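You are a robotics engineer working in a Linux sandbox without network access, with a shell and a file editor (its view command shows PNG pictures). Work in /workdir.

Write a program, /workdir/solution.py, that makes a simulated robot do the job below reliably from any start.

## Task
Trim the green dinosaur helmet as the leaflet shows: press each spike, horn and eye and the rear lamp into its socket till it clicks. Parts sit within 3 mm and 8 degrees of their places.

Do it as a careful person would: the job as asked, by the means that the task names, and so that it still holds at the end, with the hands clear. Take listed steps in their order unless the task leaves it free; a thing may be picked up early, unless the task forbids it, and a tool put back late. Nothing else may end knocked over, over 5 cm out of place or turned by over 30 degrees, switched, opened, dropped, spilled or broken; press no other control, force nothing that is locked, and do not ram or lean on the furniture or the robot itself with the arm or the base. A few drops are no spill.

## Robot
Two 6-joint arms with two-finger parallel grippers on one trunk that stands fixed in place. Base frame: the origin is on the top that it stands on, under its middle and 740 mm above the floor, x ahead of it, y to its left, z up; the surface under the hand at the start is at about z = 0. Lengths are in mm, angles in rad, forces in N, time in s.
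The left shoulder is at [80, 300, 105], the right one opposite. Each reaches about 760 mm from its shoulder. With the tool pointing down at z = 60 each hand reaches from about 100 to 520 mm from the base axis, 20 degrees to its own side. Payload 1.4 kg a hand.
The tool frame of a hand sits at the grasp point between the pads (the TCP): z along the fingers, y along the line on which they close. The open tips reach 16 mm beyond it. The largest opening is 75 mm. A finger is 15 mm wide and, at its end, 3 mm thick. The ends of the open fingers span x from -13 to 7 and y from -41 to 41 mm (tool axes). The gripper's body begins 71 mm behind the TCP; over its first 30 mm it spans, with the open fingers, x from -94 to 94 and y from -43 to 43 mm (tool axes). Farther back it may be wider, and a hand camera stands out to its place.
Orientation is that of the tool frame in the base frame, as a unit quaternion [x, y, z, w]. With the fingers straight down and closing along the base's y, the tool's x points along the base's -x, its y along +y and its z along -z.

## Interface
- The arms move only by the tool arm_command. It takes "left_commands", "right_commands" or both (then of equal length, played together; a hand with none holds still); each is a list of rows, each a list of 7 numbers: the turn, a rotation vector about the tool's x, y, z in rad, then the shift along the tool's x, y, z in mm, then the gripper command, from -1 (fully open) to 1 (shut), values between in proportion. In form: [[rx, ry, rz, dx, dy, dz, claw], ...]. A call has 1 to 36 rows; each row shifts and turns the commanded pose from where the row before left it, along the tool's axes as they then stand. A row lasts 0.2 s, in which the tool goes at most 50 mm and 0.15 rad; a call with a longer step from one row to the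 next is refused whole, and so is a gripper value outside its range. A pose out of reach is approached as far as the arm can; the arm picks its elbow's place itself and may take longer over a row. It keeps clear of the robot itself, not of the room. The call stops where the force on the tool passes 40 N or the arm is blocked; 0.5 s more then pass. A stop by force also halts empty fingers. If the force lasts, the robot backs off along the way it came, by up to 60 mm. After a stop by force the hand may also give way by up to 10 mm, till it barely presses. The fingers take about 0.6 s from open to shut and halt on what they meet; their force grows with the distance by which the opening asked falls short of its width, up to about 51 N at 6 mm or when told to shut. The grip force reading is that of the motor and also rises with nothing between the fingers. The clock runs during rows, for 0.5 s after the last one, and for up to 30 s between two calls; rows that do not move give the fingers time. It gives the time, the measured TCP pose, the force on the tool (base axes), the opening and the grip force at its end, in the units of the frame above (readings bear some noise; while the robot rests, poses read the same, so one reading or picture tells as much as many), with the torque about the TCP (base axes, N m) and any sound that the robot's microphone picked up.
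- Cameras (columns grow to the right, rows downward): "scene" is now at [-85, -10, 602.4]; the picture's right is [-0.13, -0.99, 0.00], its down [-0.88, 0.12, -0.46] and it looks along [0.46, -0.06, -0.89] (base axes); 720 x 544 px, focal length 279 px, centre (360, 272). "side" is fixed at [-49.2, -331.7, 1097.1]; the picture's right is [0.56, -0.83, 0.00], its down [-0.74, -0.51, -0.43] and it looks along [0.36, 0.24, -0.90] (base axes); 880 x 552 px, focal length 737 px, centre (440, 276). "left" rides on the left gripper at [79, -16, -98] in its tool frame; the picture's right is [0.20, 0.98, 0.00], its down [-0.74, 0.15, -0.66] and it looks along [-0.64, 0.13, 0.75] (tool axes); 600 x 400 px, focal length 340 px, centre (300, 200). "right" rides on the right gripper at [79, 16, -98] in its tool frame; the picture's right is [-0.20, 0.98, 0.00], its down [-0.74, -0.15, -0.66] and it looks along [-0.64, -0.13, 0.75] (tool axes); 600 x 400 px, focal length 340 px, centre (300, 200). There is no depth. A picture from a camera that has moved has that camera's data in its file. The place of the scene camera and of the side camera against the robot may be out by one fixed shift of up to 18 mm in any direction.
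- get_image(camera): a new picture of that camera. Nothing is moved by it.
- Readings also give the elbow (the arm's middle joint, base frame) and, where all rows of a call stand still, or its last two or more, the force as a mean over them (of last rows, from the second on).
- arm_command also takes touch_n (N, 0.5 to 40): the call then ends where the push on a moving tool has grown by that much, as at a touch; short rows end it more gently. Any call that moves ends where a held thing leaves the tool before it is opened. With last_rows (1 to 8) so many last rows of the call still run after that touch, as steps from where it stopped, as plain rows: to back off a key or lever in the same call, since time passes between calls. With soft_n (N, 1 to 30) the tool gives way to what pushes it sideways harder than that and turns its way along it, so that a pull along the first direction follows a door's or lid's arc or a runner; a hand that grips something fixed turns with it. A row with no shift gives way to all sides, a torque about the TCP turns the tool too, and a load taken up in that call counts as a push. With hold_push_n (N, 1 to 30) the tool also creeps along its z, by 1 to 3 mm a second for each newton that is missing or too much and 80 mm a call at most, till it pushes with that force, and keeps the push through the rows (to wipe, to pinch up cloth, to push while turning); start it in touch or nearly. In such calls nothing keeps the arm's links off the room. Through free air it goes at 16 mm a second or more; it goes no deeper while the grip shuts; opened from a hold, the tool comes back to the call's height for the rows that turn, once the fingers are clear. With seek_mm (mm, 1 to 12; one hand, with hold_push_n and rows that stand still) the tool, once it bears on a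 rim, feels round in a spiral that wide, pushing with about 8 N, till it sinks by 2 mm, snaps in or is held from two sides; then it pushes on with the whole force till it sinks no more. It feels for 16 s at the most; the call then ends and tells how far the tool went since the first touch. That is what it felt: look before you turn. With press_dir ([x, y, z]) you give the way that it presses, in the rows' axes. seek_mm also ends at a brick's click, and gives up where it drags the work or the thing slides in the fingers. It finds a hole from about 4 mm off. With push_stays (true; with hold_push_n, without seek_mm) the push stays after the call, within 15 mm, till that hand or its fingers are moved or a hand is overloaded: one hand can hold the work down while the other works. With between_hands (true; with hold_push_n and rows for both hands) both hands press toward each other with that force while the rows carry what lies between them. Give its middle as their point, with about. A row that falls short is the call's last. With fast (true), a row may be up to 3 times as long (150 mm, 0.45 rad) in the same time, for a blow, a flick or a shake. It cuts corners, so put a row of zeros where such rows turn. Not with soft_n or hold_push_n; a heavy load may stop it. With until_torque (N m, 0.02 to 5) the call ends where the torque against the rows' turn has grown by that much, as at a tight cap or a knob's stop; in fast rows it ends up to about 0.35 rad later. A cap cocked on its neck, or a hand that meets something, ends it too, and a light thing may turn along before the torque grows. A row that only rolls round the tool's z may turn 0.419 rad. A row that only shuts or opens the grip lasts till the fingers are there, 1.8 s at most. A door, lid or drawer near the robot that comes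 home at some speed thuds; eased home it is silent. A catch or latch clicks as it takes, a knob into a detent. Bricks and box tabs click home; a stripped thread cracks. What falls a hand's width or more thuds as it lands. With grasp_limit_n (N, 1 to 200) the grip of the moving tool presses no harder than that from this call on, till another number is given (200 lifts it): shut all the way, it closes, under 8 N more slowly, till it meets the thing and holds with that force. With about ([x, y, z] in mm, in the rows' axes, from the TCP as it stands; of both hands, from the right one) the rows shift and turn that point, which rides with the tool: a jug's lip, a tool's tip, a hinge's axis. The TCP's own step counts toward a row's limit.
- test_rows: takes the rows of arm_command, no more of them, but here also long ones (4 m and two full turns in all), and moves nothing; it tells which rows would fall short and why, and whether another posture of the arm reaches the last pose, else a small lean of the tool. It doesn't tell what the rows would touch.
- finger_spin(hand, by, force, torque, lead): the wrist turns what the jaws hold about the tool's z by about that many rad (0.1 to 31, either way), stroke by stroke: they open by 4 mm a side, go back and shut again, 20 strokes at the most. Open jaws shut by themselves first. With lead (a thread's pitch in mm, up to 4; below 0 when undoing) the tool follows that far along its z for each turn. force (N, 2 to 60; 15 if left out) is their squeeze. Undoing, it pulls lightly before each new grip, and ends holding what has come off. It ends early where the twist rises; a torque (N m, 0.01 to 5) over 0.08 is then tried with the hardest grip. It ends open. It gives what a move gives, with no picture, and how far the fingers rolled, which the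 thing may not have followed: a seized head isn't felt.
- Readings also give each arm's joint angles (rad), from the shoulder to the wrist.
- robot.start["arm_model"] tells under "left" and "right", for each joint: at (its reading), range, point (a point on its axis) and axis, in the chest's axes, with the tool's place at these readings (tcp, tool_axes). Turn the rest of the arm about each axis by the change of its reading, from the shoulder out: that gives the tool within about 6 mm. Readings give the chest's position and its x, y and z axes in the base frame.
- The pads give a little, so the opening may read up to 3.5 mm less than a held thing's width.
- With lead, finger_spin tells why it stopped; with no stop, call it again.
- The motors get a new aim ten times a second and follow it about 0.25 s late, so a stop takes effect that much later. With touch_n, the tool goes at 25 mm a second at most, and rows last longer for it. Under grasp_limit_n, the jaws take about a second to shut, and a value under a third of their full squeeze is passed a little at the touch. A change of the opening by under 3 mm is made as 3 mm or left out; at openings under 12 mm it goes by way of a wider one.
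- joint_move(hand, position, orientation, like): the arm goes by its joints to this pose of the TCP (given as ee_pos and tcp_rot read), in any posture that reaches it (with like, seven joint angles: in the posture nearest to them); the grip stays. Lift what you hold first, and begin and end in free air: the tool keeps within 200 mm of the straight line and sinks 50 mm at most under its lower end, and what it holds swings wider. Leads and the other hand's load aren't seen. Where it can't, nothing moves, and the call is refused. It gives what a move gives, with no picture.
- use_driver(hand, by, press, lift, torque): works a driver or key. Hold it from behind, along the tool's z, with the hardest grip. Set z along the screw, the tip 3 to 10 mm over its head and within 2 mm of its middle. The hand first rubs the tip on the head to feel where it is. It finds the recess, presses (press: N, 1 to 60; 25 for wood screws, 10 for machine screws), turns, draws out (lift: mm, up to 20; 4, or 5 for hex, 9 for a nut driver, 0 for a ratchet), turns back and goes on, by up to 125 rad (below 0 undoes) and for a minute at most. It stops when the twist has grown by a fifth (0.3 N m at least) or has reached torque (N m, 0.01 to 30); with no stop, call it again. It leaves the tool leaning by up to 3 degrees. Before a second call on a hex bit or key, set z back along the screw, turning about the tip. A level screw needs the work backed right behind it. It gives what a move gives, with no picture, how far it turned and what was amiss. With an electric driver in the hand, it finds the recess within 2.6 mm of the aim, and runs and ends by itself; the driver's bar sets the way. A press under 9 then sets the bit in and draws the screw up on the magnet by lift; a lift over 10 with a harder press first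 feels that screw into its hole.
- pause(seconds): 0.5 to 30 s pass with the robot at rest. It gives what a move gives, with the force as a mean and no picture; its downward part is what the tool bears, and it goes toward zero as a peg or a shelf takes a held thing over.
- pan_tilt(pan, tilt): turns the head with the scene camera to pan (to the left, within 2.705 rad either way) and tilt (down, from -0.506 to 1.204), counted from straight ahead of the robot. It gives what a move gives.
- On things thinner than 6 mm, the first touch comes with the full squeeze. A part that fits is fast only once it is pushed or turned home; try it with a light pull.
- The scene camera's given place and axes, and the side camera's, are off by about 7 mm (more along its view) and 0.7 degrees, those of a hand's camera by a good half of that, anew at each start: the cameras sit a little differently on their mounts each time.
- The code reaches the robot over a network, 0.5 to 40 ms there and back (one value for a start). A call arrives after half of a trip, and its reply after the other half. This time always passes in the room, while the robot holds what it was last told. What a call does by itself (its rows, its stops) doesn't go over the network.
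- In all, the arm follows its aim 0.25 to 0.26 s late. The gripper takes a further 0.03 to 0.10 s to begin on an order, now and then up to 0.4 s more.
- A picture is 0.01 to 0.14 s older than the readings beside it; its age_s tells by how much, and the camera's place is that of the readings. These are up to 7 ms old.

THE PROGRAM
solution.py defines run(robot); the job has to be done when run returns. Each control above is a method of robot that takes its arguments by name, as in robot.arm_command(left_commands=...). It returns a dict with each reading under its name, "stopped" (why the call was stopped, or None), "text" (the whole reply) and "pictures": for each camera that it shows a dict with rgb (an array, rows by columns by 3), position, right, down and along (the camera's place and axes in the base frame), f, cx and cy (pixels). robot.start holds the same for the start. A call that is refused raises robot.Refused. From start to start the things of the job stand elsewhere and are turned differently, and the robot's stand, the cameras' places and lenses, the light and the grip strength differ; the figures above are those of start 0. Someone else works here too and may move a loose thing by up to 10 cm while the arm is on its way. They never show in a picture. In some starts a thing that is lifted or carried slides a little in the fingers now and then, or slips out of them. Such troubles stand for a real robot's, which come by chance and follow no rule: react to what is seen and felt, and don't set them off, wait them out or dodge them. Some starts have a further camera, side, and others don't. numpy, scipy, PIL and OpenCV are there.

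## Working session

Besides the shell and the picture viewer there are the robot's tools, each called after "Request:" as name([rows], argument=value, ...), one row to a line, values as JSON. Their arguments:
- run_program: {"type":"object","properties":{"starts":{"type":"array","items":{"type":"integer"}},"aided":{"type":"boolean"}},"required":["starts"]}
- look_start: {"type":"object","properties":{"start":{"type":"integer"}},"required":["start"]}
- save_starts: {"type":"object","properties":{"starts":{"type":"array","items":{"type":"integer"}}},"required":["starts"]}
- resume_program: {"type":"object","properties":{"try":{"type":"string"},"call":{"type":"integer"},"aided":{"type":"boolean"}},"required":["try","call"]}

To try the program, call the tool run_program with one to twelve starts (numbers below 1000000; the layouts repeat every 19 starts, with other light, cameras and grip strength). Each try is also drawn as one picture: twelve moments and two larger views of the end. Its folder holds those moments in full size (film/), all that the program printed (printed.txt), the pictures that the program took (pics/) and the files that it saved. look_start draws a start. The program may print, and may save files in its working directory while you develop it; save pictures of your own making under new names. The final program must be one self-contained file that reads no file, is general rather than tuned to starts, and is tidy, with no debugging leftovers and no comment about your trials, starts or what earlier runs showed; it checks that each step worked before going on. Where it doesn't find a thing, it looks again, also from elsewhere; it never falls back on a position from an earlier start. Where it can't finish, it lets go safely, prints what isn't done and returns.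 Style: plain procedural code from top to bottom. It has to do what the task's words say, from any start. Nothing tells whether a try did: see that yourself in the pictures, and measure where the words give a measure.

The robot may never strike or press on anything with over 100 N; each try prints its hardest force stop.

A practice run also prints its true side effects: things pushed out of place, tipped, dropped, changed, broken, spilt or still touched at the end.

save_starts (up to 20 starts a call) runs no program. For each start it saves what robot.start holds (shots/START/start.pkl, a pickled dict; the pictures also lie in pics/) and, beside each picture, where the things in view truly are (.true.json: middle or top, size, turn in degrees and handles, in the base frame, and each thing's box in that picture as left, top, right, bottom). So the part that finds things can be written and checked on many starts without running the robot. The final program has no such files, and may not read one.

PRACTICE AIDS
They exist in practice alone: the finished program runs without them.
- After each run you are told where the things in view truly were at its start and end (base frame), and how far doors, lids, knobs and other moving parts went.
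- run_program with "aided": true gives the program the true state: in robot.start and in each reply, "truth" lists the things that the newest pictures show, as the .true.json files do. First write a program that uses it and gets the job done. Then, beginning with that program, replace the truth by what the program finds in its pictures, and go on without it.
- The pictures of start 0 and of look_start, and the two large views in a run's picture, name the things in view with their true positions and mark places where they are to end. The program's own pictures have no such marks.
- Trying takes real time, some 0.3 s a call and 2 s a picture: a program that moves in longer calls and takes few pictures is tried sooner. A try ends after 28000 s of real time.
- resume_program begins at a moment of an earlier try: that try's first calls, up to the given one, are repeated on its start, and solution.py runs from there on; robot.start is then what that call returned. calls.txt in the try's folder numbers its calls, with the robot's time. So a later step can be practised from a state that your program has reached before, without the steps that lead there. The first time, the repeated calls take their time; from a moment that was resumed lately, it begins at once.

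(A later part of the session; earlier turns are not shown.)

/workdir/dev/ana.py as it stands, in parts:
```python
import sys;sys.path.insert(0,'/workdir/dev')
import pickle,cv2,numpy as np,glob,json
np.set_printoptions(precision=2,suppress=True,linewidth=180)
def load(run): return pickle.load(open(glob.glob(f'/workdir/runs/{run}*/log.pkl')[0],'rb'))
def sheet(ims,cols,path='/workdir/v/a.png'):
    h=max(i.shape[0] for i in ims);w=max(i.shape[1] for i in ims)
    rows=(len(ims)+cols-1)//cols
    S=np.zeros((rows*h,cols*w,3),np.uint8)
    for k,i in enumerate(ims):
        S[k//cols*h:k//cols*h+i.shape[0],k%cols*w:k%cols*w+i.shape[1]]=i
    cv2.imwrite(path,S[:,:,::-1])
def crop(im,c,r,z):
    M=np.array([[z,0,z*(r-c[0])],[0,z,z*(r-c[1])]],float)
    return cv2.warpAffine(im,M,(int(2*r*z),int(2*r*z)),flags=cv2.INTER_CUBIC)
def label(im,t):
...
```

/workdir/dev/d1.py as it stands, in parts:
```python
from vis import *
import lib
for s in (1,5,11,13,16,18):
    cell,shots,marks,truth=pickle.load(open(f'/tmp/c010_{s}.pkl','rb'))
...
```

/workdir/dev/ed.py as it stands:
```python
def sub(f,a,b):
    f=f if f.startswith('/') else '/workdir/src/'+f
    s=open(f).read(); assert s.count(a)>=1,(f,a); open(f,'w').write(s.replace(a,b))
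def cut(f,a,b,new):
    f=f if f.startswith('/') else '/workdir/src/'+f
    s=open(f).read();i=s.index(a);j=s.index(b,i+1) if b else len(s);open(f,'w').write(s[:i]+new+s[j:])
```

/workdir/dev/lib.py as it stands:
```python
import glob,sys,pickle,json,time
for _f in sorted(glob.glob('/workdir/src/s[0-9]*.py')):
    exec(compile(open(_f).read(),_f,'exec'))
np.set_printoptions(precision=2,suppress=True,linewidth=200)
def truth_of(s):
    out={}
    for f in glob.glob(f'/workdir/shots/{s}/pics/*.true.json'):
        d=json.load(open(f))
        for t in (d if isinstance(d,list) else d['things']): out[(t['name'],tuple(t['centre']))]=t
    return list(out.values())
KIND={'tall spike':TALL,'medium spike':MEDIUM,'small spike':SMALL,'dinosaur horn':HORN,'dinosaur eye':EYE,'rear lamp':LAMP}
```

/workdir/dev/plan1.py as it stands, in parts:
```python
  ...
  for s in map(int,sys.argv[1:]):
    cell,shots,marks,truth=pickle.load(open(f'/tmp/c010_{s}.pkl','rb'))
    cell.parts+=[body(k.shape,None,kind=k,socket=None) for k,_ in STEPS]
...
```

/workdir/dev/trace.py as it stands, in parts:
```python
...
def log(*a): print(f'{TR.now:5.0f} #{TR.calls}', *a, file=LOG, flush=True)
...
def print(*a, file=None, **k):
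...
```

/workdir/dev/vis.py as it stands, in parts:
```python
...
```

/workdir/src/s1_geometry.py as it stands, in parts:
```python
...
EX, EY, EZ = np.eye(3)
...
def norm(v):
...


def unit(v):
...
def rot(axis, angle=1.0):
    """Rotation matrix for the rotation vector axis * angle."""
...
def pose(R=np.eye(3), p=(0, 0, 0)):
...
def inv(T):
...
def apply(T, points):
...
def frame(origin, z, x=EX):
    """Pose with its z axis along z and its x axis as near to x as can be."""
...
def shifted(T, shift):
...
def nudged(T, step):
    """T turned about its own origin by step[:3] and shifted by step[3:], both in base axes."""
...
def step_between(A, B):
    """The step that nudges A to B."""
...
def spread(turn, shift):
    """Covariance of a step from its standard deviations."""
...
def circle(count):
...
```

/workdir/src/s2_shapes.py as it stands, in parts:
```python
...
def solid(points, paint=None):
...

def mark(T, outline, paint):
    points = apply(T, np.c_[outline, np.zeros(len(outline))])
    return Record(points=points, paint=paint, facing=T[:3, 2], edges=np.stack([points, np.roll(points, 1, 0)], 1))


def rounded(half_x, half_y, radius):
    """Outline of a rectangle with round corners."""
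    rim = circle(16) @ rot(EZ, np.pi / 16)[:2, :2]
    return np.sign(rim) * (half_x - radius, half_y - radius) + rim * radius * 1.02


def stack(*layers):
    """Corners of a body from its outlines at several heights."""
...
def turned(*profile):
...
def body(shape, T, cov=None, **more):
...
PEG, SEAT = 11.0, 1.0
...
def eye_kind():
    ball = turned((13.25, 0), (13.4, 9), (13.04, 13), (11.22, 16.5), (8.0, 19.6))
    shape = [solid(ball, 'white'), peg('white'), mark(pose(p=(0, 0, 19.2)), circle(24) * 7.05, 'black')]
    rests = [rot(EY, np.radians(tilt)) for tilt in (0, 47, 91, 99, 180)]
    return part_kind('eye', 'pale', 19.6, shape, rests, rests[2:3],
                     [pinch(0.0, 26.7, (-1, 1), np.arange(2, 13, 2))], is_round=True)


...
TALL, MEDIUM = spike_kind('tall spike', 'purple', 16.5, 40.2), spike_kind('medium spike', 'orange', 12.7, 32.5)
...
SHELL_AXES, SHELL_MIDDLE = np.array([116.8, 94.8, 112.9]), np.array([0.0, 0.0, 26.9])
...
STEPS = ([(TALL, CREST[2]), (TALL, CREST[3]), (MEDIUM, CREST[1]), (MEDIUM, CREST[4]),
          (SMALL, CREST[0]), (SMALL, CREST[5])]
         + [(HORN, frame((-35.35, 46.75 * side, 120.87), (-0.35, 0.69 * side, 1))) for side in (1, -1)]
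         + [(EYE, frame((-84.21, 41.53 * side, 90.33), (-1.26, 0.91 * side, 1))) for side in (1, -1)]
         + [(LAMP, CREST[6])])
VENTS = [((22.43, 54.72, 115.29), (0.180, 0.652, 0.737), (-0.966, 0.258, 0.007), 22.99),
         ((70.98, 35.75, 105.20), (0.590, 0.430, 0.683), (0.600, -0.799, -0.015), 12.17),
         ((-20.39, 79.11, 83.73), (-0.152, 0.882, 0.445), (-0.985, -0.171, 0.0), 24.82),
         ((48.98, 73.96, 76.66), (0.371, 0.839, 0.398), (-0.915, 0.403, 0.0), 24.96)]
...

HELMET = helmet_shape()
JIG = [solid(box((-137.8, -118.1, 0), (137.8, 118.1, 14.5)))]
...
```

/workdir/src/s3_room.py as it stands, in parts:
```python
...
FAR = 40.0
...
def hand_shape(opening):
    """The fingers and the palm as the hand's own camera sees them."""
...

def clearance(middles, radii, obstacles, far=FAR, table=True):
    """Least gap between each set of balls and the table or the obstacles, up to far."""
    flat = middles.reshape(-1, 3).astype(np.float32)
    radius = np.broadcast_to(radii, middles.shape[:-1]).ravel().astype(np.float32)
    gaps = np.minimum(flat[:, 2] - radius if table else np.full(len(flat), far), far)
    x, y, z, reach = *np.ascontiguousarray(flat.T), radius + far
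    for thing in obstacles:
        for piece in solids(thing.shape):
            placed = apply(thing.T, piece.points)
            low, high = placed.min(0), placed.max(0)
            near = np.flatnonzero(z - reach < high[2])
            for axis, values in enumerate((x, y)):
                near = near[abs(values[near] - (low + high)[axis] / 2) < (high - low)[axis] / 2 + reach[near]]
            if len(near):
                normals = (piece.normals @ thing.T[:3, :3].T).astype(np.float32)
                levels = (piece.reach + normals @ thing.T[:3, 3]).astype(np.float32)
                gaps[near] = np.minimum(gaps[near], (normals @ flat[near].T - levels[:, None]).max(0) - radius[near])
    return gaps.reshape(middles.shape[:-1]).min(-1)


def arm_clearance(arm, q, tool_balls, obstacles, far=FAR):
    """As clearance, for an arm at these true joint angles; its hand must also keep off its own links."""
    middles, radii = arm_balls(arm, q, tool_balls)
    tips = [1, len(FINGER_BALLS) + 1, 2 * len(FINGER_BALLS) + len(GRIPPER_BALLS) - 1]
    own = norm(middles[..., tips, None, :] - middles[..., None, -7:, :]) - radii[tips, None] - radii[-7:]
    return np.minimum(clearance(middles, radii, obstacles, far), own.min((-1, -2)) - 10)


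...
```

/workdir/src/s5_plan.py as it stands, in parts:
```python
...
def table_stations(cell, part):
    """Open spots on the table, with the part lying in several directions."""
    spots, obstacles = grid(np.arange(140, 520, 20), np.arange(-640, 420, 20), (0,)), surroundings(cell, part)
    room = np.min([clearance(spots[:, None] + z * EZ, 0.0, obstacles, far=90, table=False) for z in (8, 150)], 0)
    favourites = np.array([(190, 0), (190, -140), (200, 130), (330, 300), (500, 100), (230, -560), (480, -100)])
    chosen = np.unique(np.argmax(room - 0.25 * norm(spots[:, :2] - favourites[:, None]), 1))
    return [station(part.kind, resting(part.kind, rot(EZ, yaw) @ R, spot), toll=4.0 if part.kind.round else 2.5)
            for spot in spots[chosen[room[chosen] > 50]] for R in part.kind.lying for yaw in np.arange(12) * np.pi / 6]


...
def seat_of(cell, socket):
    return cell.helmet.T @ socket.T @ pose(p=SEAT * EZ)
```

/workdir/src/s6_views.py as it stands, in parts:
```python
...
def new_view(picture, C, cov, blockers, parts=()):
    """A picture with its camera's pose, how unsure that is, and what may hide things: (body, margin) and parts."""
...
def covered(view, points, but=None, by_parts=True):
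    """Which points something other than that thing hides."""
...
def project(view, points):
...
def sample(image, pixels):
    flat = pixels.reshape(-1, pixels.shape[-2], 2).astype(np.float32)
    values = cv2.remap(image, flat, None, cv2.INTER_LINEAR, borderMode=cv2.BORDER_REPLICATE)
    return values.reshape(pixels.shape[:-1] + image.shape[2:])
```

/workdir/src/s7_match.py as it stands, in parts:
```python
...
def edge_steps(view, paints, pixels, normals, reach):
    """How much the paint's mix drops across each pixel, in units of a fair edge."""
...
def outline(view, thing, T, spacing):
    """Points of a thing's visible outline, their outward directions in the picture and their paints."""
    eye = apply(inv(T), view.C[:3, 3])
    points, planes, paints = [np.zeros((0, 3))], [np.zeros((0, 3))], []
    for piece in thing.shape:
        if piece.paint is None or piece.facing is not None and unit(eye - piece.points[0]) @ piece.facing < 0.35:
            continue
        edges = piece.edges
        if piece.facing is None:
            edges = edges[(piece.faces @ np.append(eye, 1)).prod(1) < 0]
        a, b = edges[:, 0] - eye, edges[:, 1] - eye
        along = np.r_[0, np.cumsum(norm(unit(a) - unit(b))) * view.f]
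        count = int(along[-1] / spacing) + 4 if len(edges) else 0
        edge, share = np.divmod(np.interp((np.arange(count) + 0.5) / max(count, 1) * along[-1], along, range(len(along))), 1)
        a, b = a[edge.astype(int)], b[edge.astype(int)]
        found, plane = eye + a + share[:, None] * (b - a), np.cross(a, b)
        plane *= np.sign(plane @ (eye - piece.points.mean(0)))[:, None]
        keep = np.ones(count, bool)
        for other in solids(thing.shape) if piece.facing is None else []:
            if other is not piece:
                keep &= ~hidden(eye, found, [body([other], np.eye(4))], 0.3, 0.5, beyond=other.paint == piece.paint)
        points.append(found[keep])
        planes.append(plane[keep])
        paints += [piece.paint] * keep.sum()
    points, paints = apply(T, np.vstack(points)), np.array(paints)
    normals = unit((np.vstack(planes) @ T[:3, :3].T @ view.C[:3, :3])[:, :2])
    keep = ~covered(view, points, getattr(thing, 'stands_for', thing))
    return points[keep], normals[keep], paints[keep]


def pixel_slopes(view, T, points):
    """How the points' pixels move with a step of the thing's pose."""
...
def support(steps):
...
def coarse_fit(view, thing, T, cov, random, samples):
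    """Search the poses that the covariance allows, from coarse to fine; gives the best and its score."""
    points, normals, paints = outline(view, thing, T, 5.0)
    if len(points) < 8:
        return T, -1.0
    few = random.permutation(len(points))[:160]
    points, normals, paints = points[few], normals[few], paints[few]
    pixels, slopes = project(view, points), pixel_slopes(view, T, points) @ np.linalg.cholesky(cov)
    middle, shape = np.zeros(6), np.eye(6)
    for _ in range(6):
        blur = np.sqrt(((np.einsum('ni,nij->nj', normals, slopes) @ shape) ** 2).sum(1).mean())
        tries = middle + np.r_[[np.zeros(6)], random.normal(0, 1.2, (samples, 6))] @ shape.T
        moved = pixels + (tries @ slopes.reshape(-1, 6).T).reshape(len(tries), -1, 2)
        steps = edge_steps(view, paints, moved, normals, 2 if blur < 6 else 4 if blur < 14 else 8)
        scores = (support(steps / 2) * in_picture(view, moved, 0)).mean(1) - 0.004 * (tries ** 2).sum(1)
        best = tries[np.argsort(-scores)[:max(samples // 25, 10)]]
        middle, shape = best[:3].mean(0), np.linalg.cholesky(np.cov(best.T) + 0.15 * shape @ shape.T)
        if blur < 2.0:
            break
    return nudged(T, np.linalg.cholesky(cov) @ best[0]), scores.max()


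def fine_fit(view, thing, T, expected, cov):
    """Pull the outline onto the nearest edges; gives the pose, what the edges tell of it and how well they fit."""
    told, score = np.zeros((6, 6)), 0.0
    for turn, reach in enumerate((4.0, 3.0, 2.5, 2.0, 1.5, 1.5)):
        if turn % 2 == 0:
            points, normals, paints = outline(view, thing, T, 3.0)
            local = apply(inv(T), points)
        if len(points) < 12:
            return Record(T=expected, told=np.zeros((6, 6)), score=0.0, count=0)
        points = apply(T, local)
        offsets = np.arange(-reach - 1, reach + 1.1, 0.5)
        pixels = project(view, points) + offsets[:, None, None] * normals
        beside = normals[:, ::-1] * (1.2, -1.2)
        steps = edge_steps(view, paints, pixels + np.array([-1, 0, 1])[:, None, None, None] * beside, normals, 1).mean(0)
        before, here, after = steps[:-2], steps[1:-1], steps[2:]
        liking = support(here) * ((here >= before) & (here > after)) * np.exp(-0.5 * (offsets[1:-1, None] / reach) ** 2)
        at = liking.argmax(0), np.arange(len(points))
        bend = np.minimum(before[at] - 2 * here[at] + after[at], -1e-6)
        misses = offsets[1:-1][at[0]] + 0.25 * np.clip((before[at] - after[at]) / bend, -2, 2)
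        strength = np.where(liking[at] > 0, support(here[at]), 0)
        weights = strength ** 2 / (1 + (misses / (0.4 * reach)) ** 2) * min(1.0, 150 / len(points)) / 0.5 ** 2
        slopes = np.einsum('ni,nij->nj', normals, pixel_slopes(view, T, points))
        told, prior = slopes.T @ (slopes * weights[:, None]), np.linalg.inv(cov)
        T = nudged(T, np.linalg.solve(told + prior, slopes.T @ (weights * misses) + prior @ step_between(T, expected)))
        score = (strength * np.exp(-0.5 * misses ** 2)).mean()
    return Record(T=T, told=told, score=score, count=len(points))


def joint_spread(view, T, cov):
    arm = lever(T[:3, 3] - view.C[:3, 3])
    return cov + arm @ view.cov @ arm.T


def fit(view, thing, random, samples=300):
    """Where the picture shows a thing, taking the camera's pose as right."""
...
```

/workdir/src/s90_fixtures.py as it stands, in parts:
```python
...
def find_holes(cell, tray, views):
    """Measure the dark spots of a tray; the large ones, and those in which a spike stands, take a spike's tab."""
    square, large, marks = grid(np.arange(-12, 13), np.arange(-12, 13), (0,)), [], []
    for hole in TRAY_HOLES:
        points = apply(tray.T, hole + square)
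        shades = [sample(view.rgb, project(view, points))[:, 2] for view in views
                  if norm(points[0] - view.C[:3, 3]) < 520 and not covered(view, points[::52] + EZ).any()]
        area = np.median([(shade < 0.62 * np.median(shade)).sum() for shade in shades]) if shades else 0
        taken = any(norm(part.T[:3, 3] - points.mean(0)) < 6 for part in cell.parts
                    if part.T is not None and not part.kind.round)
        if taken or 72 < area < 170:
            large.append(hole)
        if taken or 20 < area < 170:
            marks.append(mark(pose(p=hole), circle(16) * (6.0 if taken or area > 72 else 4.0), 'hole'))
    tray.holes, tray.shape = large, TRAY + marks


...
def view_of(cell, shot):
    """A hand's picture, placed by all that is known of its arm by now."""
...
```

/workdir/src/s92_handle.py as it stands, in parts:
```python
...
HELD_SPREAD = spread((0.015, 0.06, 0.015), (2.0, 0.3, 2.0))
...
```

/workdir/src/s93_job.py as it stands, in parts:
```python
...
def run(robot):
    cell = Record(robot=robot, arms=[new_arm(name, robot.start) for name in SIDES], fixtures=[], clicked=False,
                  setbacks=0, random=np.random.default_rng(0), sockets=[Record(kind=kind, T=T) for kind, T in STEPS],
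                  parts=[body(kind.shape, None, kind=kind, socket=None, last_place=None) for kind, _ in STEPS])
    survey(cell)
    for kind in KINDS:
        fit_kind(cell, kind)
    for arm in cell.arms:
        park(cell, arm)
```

View /workdir/v/a.png

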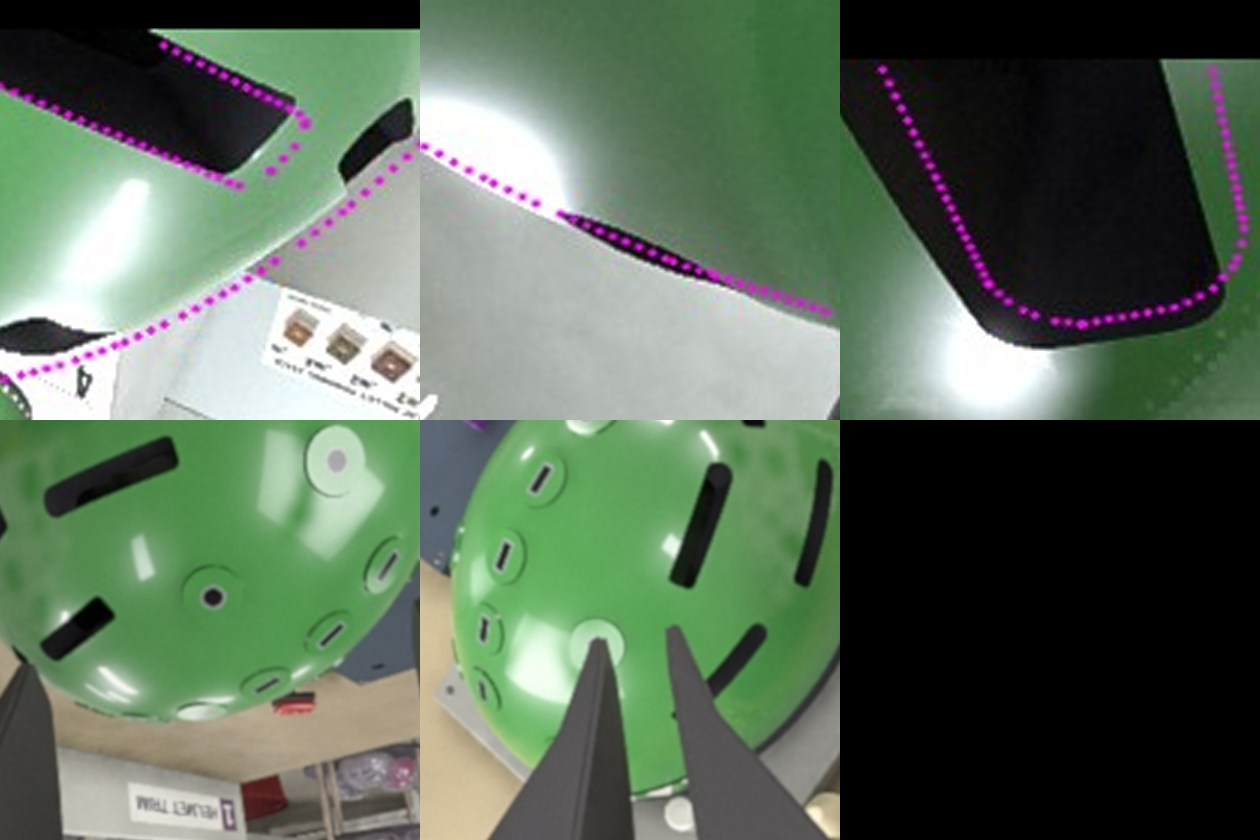

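```bash
cd /workdir/dev; cat > g2.py <<'E'
from vis import *
import lib
def vent_points(x,k,side):
    m,n,a,_=np.array(VENTS[k][:3]+((0,0,0),))
    T=frame(m,n,a)@pose(rot(EZ,x[4*k+2]/25),(x[4*k],x[4*k+1],0));L=x[4*k+3];W,R,H=x[16:19]
    o=rounded(L,W,R);o=np.linspace(o,np.roll(o,-1,0),8,endpoint=False).transpose(1,0,2).reshape(-1,2)
    P=apply(T,np.c_[o,0*o[:,0]])-SHELL_MIDDLE;P=P/norm(P/(SHELL_AXES+H))[:,None]+SHELL_MIDDLE
    return P*(1,side,1),T
x=np.r_[np.concatenate([(0,0,0,v[3]) for v in VENTS]),4.75,2.5,0.0]
items=[];rng=np.random.default_rng(0)
for s in (1,5,11,13,16,18):
    cell,shots,marks,truth=pickle.load(open(f'/tmp/c010_{s}.pkl','rb'))
    for i in sorted(shots):
        v=view_of(cell,shots[i]);th=body(HELMET,cell.helmet.T,spread(.01,3),stands_for=cell.helmet)
        if norm(v.C[:3,3]-th.T[:3,3])>480 or len(outline(v,th,th.T,3)[0])<300: continue
        f=fit(v,th,rng,400)
        if f.score>.5: items.append([v,f.T,cell.helmet])
        v.layers.clear()
print(len(items))
for it in range(5):
    A=np.eye(19)*.05;b=np.zeros(19);RR=[]
    for item in items:
        v,T,h=item;eye=apply(inv(T),v.C[:3,3]);Js=[];rs=[];ws=[]
        def meas(P,N,pa):
            off=np.arange(-3.5,3.6,.5);px=project(v,P)+off[:,None,None]*N;st=edge_steps(v,pa,px,N,1);b_,h_,a_=st[:-2],st[1:-1],st[2:]
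            lk=support(h_)*((h_>=b_)&(h_>a_))*np.exp(-.5*(off[1:-1,None]/2)**2);at=lk.argmax(0),np.arange(len(P))
            m=off[1:-1][at[0]]+.25*np.clip((b_[at]-a_[at])/np.minimum(b_[at]-2*h_[at]+a_[at],-1e-6),-2,2)
            return m,np.where(lk[at]>0,support(h_[at]),0)**2/(1+(m/.7)**2)
        P,N,pa=outline(v,body(HELMET[:13],T,stands_for=h),T,3);m,w=meas(P,N,pa)
        Js.append(np.c_[np.zeros((len(P),19)),np.einsum('ni,nij->nj',N,pixel_slopes(v,T,P))]);rs.append(m);ws.append(w)
        for k in range(4):
            for side in (1,-1):
                P,F=vent_points(x,k,side);nn=unit((P-SHELL_MIDDLE)/SHELL_AXES**2);ok=(unit(eye-P)*nn).sum(1)>.25
                Pw=apply(T,P);ok&=~covered(v,Pw,h)
                if ok.sum()<5: continue
                u=project(v,Pw);t=np.roll(u,-1,0)-np.roll(u,1,0);N=unit(t[:,::-1]*(1,-1));N*=np.sign(((u-u.mean(0))*N).sum())
                m,w=meas(Pw[ok],N[ok],np.array(['vent']*ok.sum()));w*=np.minimum(norm(t)[ok]/6,1)
                J=np.zeros((ok.sum(),19))
                for j in [*range(4*k,4*k+4),16,17,18]: J[:,j]=((project(v,apply(T,vent_points(x+.02*np.eye(19)[j],k,side)[0]))-u)*N).sum(1)[ok]/.02
                Js.append(np.c_[J,np.einsum('ni,nij->nj',N[ok],pixel_slopes(v,T,Pw[ok]))]);rs.append(m);ws.append(w);RR.append(m[w>.05])
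        J,r,w=np.vstack(Js),np.concatenate(rs),np.concatenate(ws);H=J.T@(J*w[:,None]);g=J.T@(w*r);H[19:,19:]+=np.linalg.inv(spread(.05,10))
        K=np.linalg.solve(H[19:,19:],H[19:,:19]);A+=H[:19,:19]-H[:19,19:]@K;b+=g[:19]-K.T@g[19:];item[1]=nudged(T,np.linalg.solve(H[19:,19:],g[19:]));v.layers.clear()
    x=x+np.linalg.solve(A,b);print(np.median(abs(np.concatenate(RR))).round(3),x)
for k in range(4):
    T=vent_points(x,k,1)[1];print(T[:3,3].round(2).tolist(),T[:3,2].round(3).tolist(),T[:3,0].round(3).tolist(),x[4*k+3].round(2))
E
OMP_NUM_THREADS=1 python g2.py
```

```text
40
0.301 [ 0.07  0.06  0.   23.27  0.01  0.05 -0.08 12.14  0.18  0.04  0.02 25.29 -0.08  0.04  0.09 25.25  4.89  3.43  0.12]
0.167 [ 0.08  0.08  0.01 23.35  0.02  0.03 -0.09 12.13  0.19  0.06  0.04 25.43 -0.11  0.06  0.13 25.35  4.93  3.71  0.15]
0.15 [ 0.08  0.08  0.01 23.37  0.02  0.03 -0.09 12.13  0.18  0.06  0.04 25.47 -0.12  0.06  0.14 25.37  4.94  3.79  0.15]
0.148 [ 0.08  0.08  0.01 23.38  0.02  0.04 -0.09 12.13  0.18  0.06  0.04 25.48 -0.12  0.06  0.14 25.37  4.94  3.83  0.16]
0.144 [ 0.08  0.08  0.   23.38  0.02  0.04 -0.09 12.12  0.17  0.06  0.04 25.49 -0.12  0.06  0.14 25.38  4.94  3.84  0.16]
[22.34, 54.68, 115.35] [0.18, 0.652, 0.737] [-0.966, 0.258, 0.008] 23.38
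[71.01, 35.75, 105.17] [0.59, 0.43, 0.683] [0.598, -0.801, -0.013] 12.12
[-20.56, 79.05, 83.79] [-0.152, 0.882, 0.445] [-0.985, -0.171, 0.002] 25.49
[49.08, 73.89, 76.72] [0.371, 0.839, 0.398] [-0.916, 0.402, 0.006] 25.38
```

```bash
cd /workdir; cp -r src src_v2; python - <<'E'
import sys;sys.path.insert(0,'dev')
from ed import *
cut('s2_shapes.py','VENTS = [','HELMET = helmet','''VENTS = [((22.34, 54.68, 115.35), (0.180, 0.652, 0.737), (-0.966, 0.258, 0.008), 23.38),
         ((71.01, 35.75, 105.17), (0.590, 0.430, 0.683), (0.598, -0.801, -0.013), 12.12),
         ((-20.56, 79.05, 83.79), (-0.152, 0.882, 0.445), (-0.985, -0.171, 0.002), 25.49),
         ((49.08, 73.89, 76.72), (0.371, 0.839, 0.398), (-0.916, 0.402, 0.006), 25.38)]


def helmet_shape():
    rings = [(np.cos(a) * circle(72) * SHELL_AXES[:2], np.sin(a) * SHELL_AXES[2])
             for a in np.radians(np.arange(5, 90, 5))]
    rim = circle(36) * (SHELL_AXES[:2] + 1.5)
    shape = [solid(stack(*rings) + SHELL_MIDDLE, 'green'), solid(stack((rim, 14), (rim, 40)))]
    for kind, T in STEPS:
        shape.append(mark(flat(T, circle(16) * 4.13 if kind.round else rounded(6.37, 3.07, 0.5)), T[:3, 2], 'socket'))
    for (middle, normal, along, length), side in itertools.product(VENTS, (1, -1)):
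        T = frame(*np.array([middle, normal, along]) * (1, side, 1))
        rays = flat(T, rounded(length, 4.94, 3.84)) - SHELL_MIDDLE
        rays = np.linspace(rays, np.roll(rays, -1, 0), 4, endpoint=False, axis=1).reshape(-1, 3)
        shape.append(mark(SHELL_MIDDLE + rays / norm(rays / (SHELL_AXES + 0.15))[:, None], T[:3, 2], 'vent'))
    return shape


''')
cut('s2_shapes.py','def mark(','def rounded','''def mark(points, facing, paint):
    return Record(points=points, paint=paint, facing=facing, edges=np.stack([points, np.roll(points, 1, 0)], 1))


def flat(T, outline):
    return apply(T, stack((outline, 0)))


''')
sub('s2_shapes.py',"mark(pose(p=(0, 0, 19.2)), circle(24) * 7.05, 'black')","mark(turned((7.05, 19.2)), EZ, 'black')")
sub('s90_fixtures.py',"mark(pose(p=hole), circle(16) * (6.0 if taken or area > 72 else 4.0), 'hole')","mark(turned((6.0 if taken or area > 72 else 4.0, 0)) + hole, EZ, 'hole')")
sub('s3_room.py','flat = middles','centres = middles');sub('s3_room.py','flat[','centres[');sub('s3_room.py','len(flat)','len(centres)');sub('s3_room.py','(flat.T)','(centres.T)')
sub('s3_room.py','far=FAR, table=True)','far=FAR, floor=0.0)')
sub('s3_room.py','gaps = np.minimum(centres[:, 2] - radius if table else np.full(len(centres), far), far)','gaps = np.minimum(centres[:, 2] - radius - floor, far)')
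sub('s3_room.py','def arm_clearance(arm, q, tool_balls, obstacles, far=FAR):','def arm_clearance(arm, q, tool_balls, obstacles, far=FAR, floor=0.0):')
sub('s3_room.py','clearance(middles, radii, obstacles, far), own','clearance(middles, radii, obstacles, far, floor), own')
sub('s5_plan.py','far=90, table=False','far=90, floor=-90')
sub('s6_views.py','''    flat = pixels.reshape(-1, pixels.shape[-2], 2).astype(np.float32)
    values = cv2.remap(image, flat,''','''    places = pixels.reshape(-1, pixels.shape[-2], 2).astype(np.float32)
    values = cv2.remap(image, places,''')
sub('s7_match.py','''    keep = ~covered(view, points, getattr(thing, 'stands_for', thing))
    return points[keep], normals[keep], paints[keep]
''','''    keep = ~covered(view, points, getattr(thing, 'stands_for', thing))
    outlines = [outline(view, part, T @ part.socket.T, spacing) for part in getattr(thing, 'trim', ())]
    return [np.concatenate(all_of) for all_of in zip((points[keep], normals[keep], paints[keep]), *outlines)]
''')
cut('s7_match.py','def fine_fit','def joint_spread','''def nearest_edges(view, points, normals, paints, reach):
    """How many pixels outward of each point the picture has its edge, and how clear that is."""
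    offsets = np.arange(-reach - 1, reach + 1.1, 0.5)
    pixels = project(view, points) + offsets[:, None, None] * normals
    beside = np.array([-1, 0, 1])[:, None, None, None] * normals[:, ::-1] * (1.2, -1.2)
    steps = edge_steps(view, paints, pixels + beside, normals, 1).mean(0)
    before, here, after = steps[:-2], steps[1:-1], steps[2:]
    liking = support(here) * ((here >= before) & (here > after)) * np.exp(-0.5 * (offsets[1:-1, None] / reach) ** 2)
    at = liking.argmax(0), np.arange(len(points))
    bend = np.minimum(before[at] - 2 * here[at] + after[at], -1e-6)
    misses = offsets[1:-1][at[0]] + 0.25 * np.clip((before[at] - after[at]) / bend, -2, 2)
    return misses, np.where(liking[at] > 0, support(here[at]), 0)


def fine_fit(view, thing, T, expected, cov):
    """Pull the outline onto the nearest edges; gives the pose, what the edges tell of it and how well they fit.

    Blur and shading make each paint look a little larger or smaller than it is, which must not count as depth.
    """
    for turn, reach in enumerate((4.0, 3.0, 2.5, 2.0, 1.5, 1.5)):
        if turn % 2 == 0:
            points, normals, paints = outline(view, thing, T, 3.0)
            local = apply(inv(T), points)
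        if len(points) < 12:
            return Record(T=expected, told=np.zeros((6, 6)), score=0.0, count=0)
        points = apply(T, local)
        blur = np.hypot(0.4, 0.2 * view.f / norm(points - view.C[:3, 3]))
        misses, strength = nearest_edges(view, points, normals, paints, reach)
        weights = (strength / blur) ** 2 / (1 + (misses / (0.8 * reach * blur)) ** 2) * min(1.0, 150 / len(points))
        slopes = np.einsum('ni,nij->nj', normals, pixel_slopes(view, T, points))
        weighted = slopes * weights[:, None]
        for same in paints == np.unique(paints)[:, None]:
            weighted[same] -= np.outer(weights[same], weighted[same].sum(0)) / (weights[same].sum() + 0.4 ** -2)
        told, prior = weighted.T @ slopes, np.linalg.inv(cov)
        T = nudged(T, np.linalg.solve(told + prior, weighted.T @ misses + prior @ step_between(T, expected)))
    return Record(T=T, told=told, score=(strength * np.exp(-0.125 * (misses / blur) ** 2)).mean(), count=len(points))


''')
sub('s7_match.py',"apply(T, np.vstack(points)), np.array(paints)","apply(T, np.vstack(points)), np.array(paints, str)")
# sockets carry the seated pose
sub('s5_plan.py',"return cell.helmet.T @ socket.T @ pose(p=SEAT * EZ)","return cell.helmet.T @ socket.T")
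sub('s93_job.py',"Record(kind=kind, T=T) for","Record(kind=kind, T=T @ pose(p=SEAT * EZ)) for")
E
cat > dev/g3.py <<'E'
from vis import *
L=pickle.load(open('../runs/015_start0/log.pkl','rb'));rng=np.random.default_rng(0)
for d in L:
    hand=body(hand_shape(d['w']),d['hand']);v=new_view(dict(rgb=d['rgb'],f=d['f'],cx=d['centre'][0]+.5,cy=d['centre'][1]+.5),d['C'],spread(.002,.4),[(hand,1.5)])
    turn=block_diag(*[d['hand'][:3,:3]]*2);ray=unit(d['P'][:3,3]-d['C'][:3,3]);o=[]
    for back in (0,4,8):
        p=body(MEDIUM.shape,shifted(d['P'],-back*ray),turn@HELD_SPREAD@turn.T);f=fit(v,p,rng,500)
        o.append(f"{f.score:.2f} {step_between(d['P'],f.T)[3:]@ray:.1f}")
    print(o)
E
cd dev; python g3.py; OMP_NUM_THREADS=1 timeout 550 python d1.py
```

```text
['0.75 -0.7', '0.72 -2.0', '0.64 -3.8']
['0.73 -0.9', '0.69 -2.6', '0.62 -4.3']
['0.75 -0.7', '0.71 -1.9', '0.63 -3.7']
['0.75 -0.8', '0.71 -2.0', '0.64 -3.8']
['0.74 -0.8', '0.70 -2.6', '0.63 -5.0']
['0.74 -0.9', '0.72 -2.4', '0.65 -3.9']
['0.75 -0.4', '0.73 -2.0', '0.67 -3.7']
['0.73 -0.0', '0.71 -2.4', '0.58 -6.9']
1 4/0 2/0 4/1 2/-1 0/-3 2/0 5/0 6/2 2/0 1/1 5/1 [(4, 6), (3, 5)] 20s
     tall0.70 tall0.68 medi0.73 medi0.72 smal0.64 smal0.71 eye0.81 horn0.90 eye0.74 horn0.73 lamp0.69
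5 1/0 3/1 2/-0 4/-2 2/-1 small spike MISSING 2/2 3/1 2/0 2/1 2/1 [(4, 6), (2, 4)] 28s
     tall0.67 tall0.62 medi0.72 medi0.72 smal0.69 smal0.46 eye0.70 eye0.67 horn0.67 horn0.37 horn0.73 lamp0.64
11 4/1 3/0 1/-0 4/-0 4/-1 5/-0 3/1 1/1 5/1 3/1 lamp MISSING [(4, 6), (3, 5)] 26s
     tall0.71 tall0.69 medi0.75 medi0.75 smal0.71 smal0.74 eye0.72 horn0.66 eye0.75 horn0.37 horn0.83 lamp0.49
13 2/1 2/0 3/-0 3/-1 2/1 2/-0 2/-1 4/-0 2/1 3/1 3/1 [(4, 6), (3, 5)] 25s
     tall0.71 tall0.68 medi0.76 medi0.74 smal0.72 smal0.73 eye0.80 eye0.87 horn0.81 horn0.82 lamp0.71
16 3/0 3/0 2/-1 5/-1 1/-0 3/-0 3/-0 5/1 2/-1 2/-0 5/1 [(4, 6), (3, 5)] 49s
     tall0.70 tall0.67 medi0.73 medi0.77 smal0.72 smal0.70 eye0.72 horn0.88 eye0.71 eye0.31 horn0.31 horn0.45 eye0.05 horn0.37 horn0.56 horn0.71 lamp0.71
18 4/0 2/1 2/-0 2/-1 2/-0 1/-1 4/0 2/0 3/1 2/0 2/1 [(4, 6), (3, 5)] 25s
     tall0.69 tall0.65 medi0.73 medi0.77 smal0.72 smal0.69 eye0.82 eye0.82 horn0.84 eye0.62 horn0.80 lamp0.80
```

```bash
cd /workdir; python - <<'E'
import sys;sys.path.insert(0,'dev')
from ed import *
sub('s7_match.py','''            weighted[same] -= np.outer(weights[same], weighted[same].sum(0)) / (weights[same].sum() + 0.4 ** -2)
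        told, prior = weighted.T @ slopes, np.linalg.inv(cov)
        T = nudged(T, np.linalg.solve(told + prior, weighted.T @ misses + prior @ step_between(T, expected)))
''','''            shares = weights[same] / (weights[same].sum() + 0.4 ** -2)
            misses[same] -= shares @ misses[same]
            weighted[same] -= np.outer(shares, weighted[same].sum(0))
        told, prior = weighted.T @ slopes, np.linalg.inv(cov)
        pull = slopes.T @ (weights * misses) + prior @ step_between(T, expected)
        T = nudged(T, np.linalg.solve(told + prior, pull))
''')
sub('s7_match.py','np.hypot(0.4, 0.2 *','np.hypot(0.45, 0.2 *')
E
cd dev; python g3.py | head -3; OMP_NUM_THREADS=1 timeout 550 python d1.py
```

```text
['0.77 -0.7', '0.76 -2.0', '0.75 -3.8']
['0.74 -0.9', '0.73 -2.5', '0.72 -4.4']
['0.76 -0.7', '0.76 -1.9', '0.74 -3.8']
1 4/0 2/0 4/1 2/-1 0/-2 2/0 5/0 4/1 2/0 1/1 5/1 [(4, 6), (3, 5)] 20s
     tall0.71 tall0.68 medi0.76 medi0.75 smal0.66 smal0.74 eye0.84 horn0.95 eye0.80 horn0.80 lamp0.77
5 1/0 3/1 2/-0 4/-2 2/-1 3/-0 2/2 3/1 2/1 2/1 2/1 [(4, 6), (2, 4)] 22s
     tall0.70 tall0.64 medi0.74 medi0.74 smal0.70 smal0.61 eye0.78 eye0.69 horn0.75 horn0.42 horn0.80 lamp0.74
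11 4/1 3/0 1/-0 4/-0 4/-1 4/-0 3/0 1/1 5/2 3/1 3/-0 [(4, 6), (3, 5)] 24s
     tall0.73 tall0.69 medi0.76 medi0.76 smal0.73 smal0.79 eye0.75 horn0.73 eye0.78 horn0.42 horn0.89 lamp0.54
13 2/1 2/0 3/-0 3/-1 2/1 2/-0 2/-1 3/-0 2/1 3/1 3/1 [(4, 6), (3, 5)] 24s
     tall0.72 tall0.69 medi0.77 medi0.76 smal0.73 smal0.75 eye0.83 eye0.89 horn0.83 horn0.84 lamp0.76
16 2/0 2/0 2/-1 4/-1 1/-0 3/-1 3/-0 280/67 2/-1 2/-0 5/1 [(4, 6), (3, 5)] 30s
     tall0.72 tall0.68 medi0.74 medi0.78 smal0.73 smal0.72 eye0.74 horn0.90 eye0.74 eye0.37 horn0.38 horn0.47 eye0.00 horn0.41 horn0.61 lamp0.77
18 4/0 2/1 2/-0 2/-1 2/-0 2/-1 4/0 177/5 3/1 2/0 2/1 [(4, 6), (3, 5)] 18s
     tall0.71 tall0.66 medi0.74 medi0.77 smal0.74 smal0.73 eye0.85 eye0.84 horn0.86 horn0.61 lamp0.82
```

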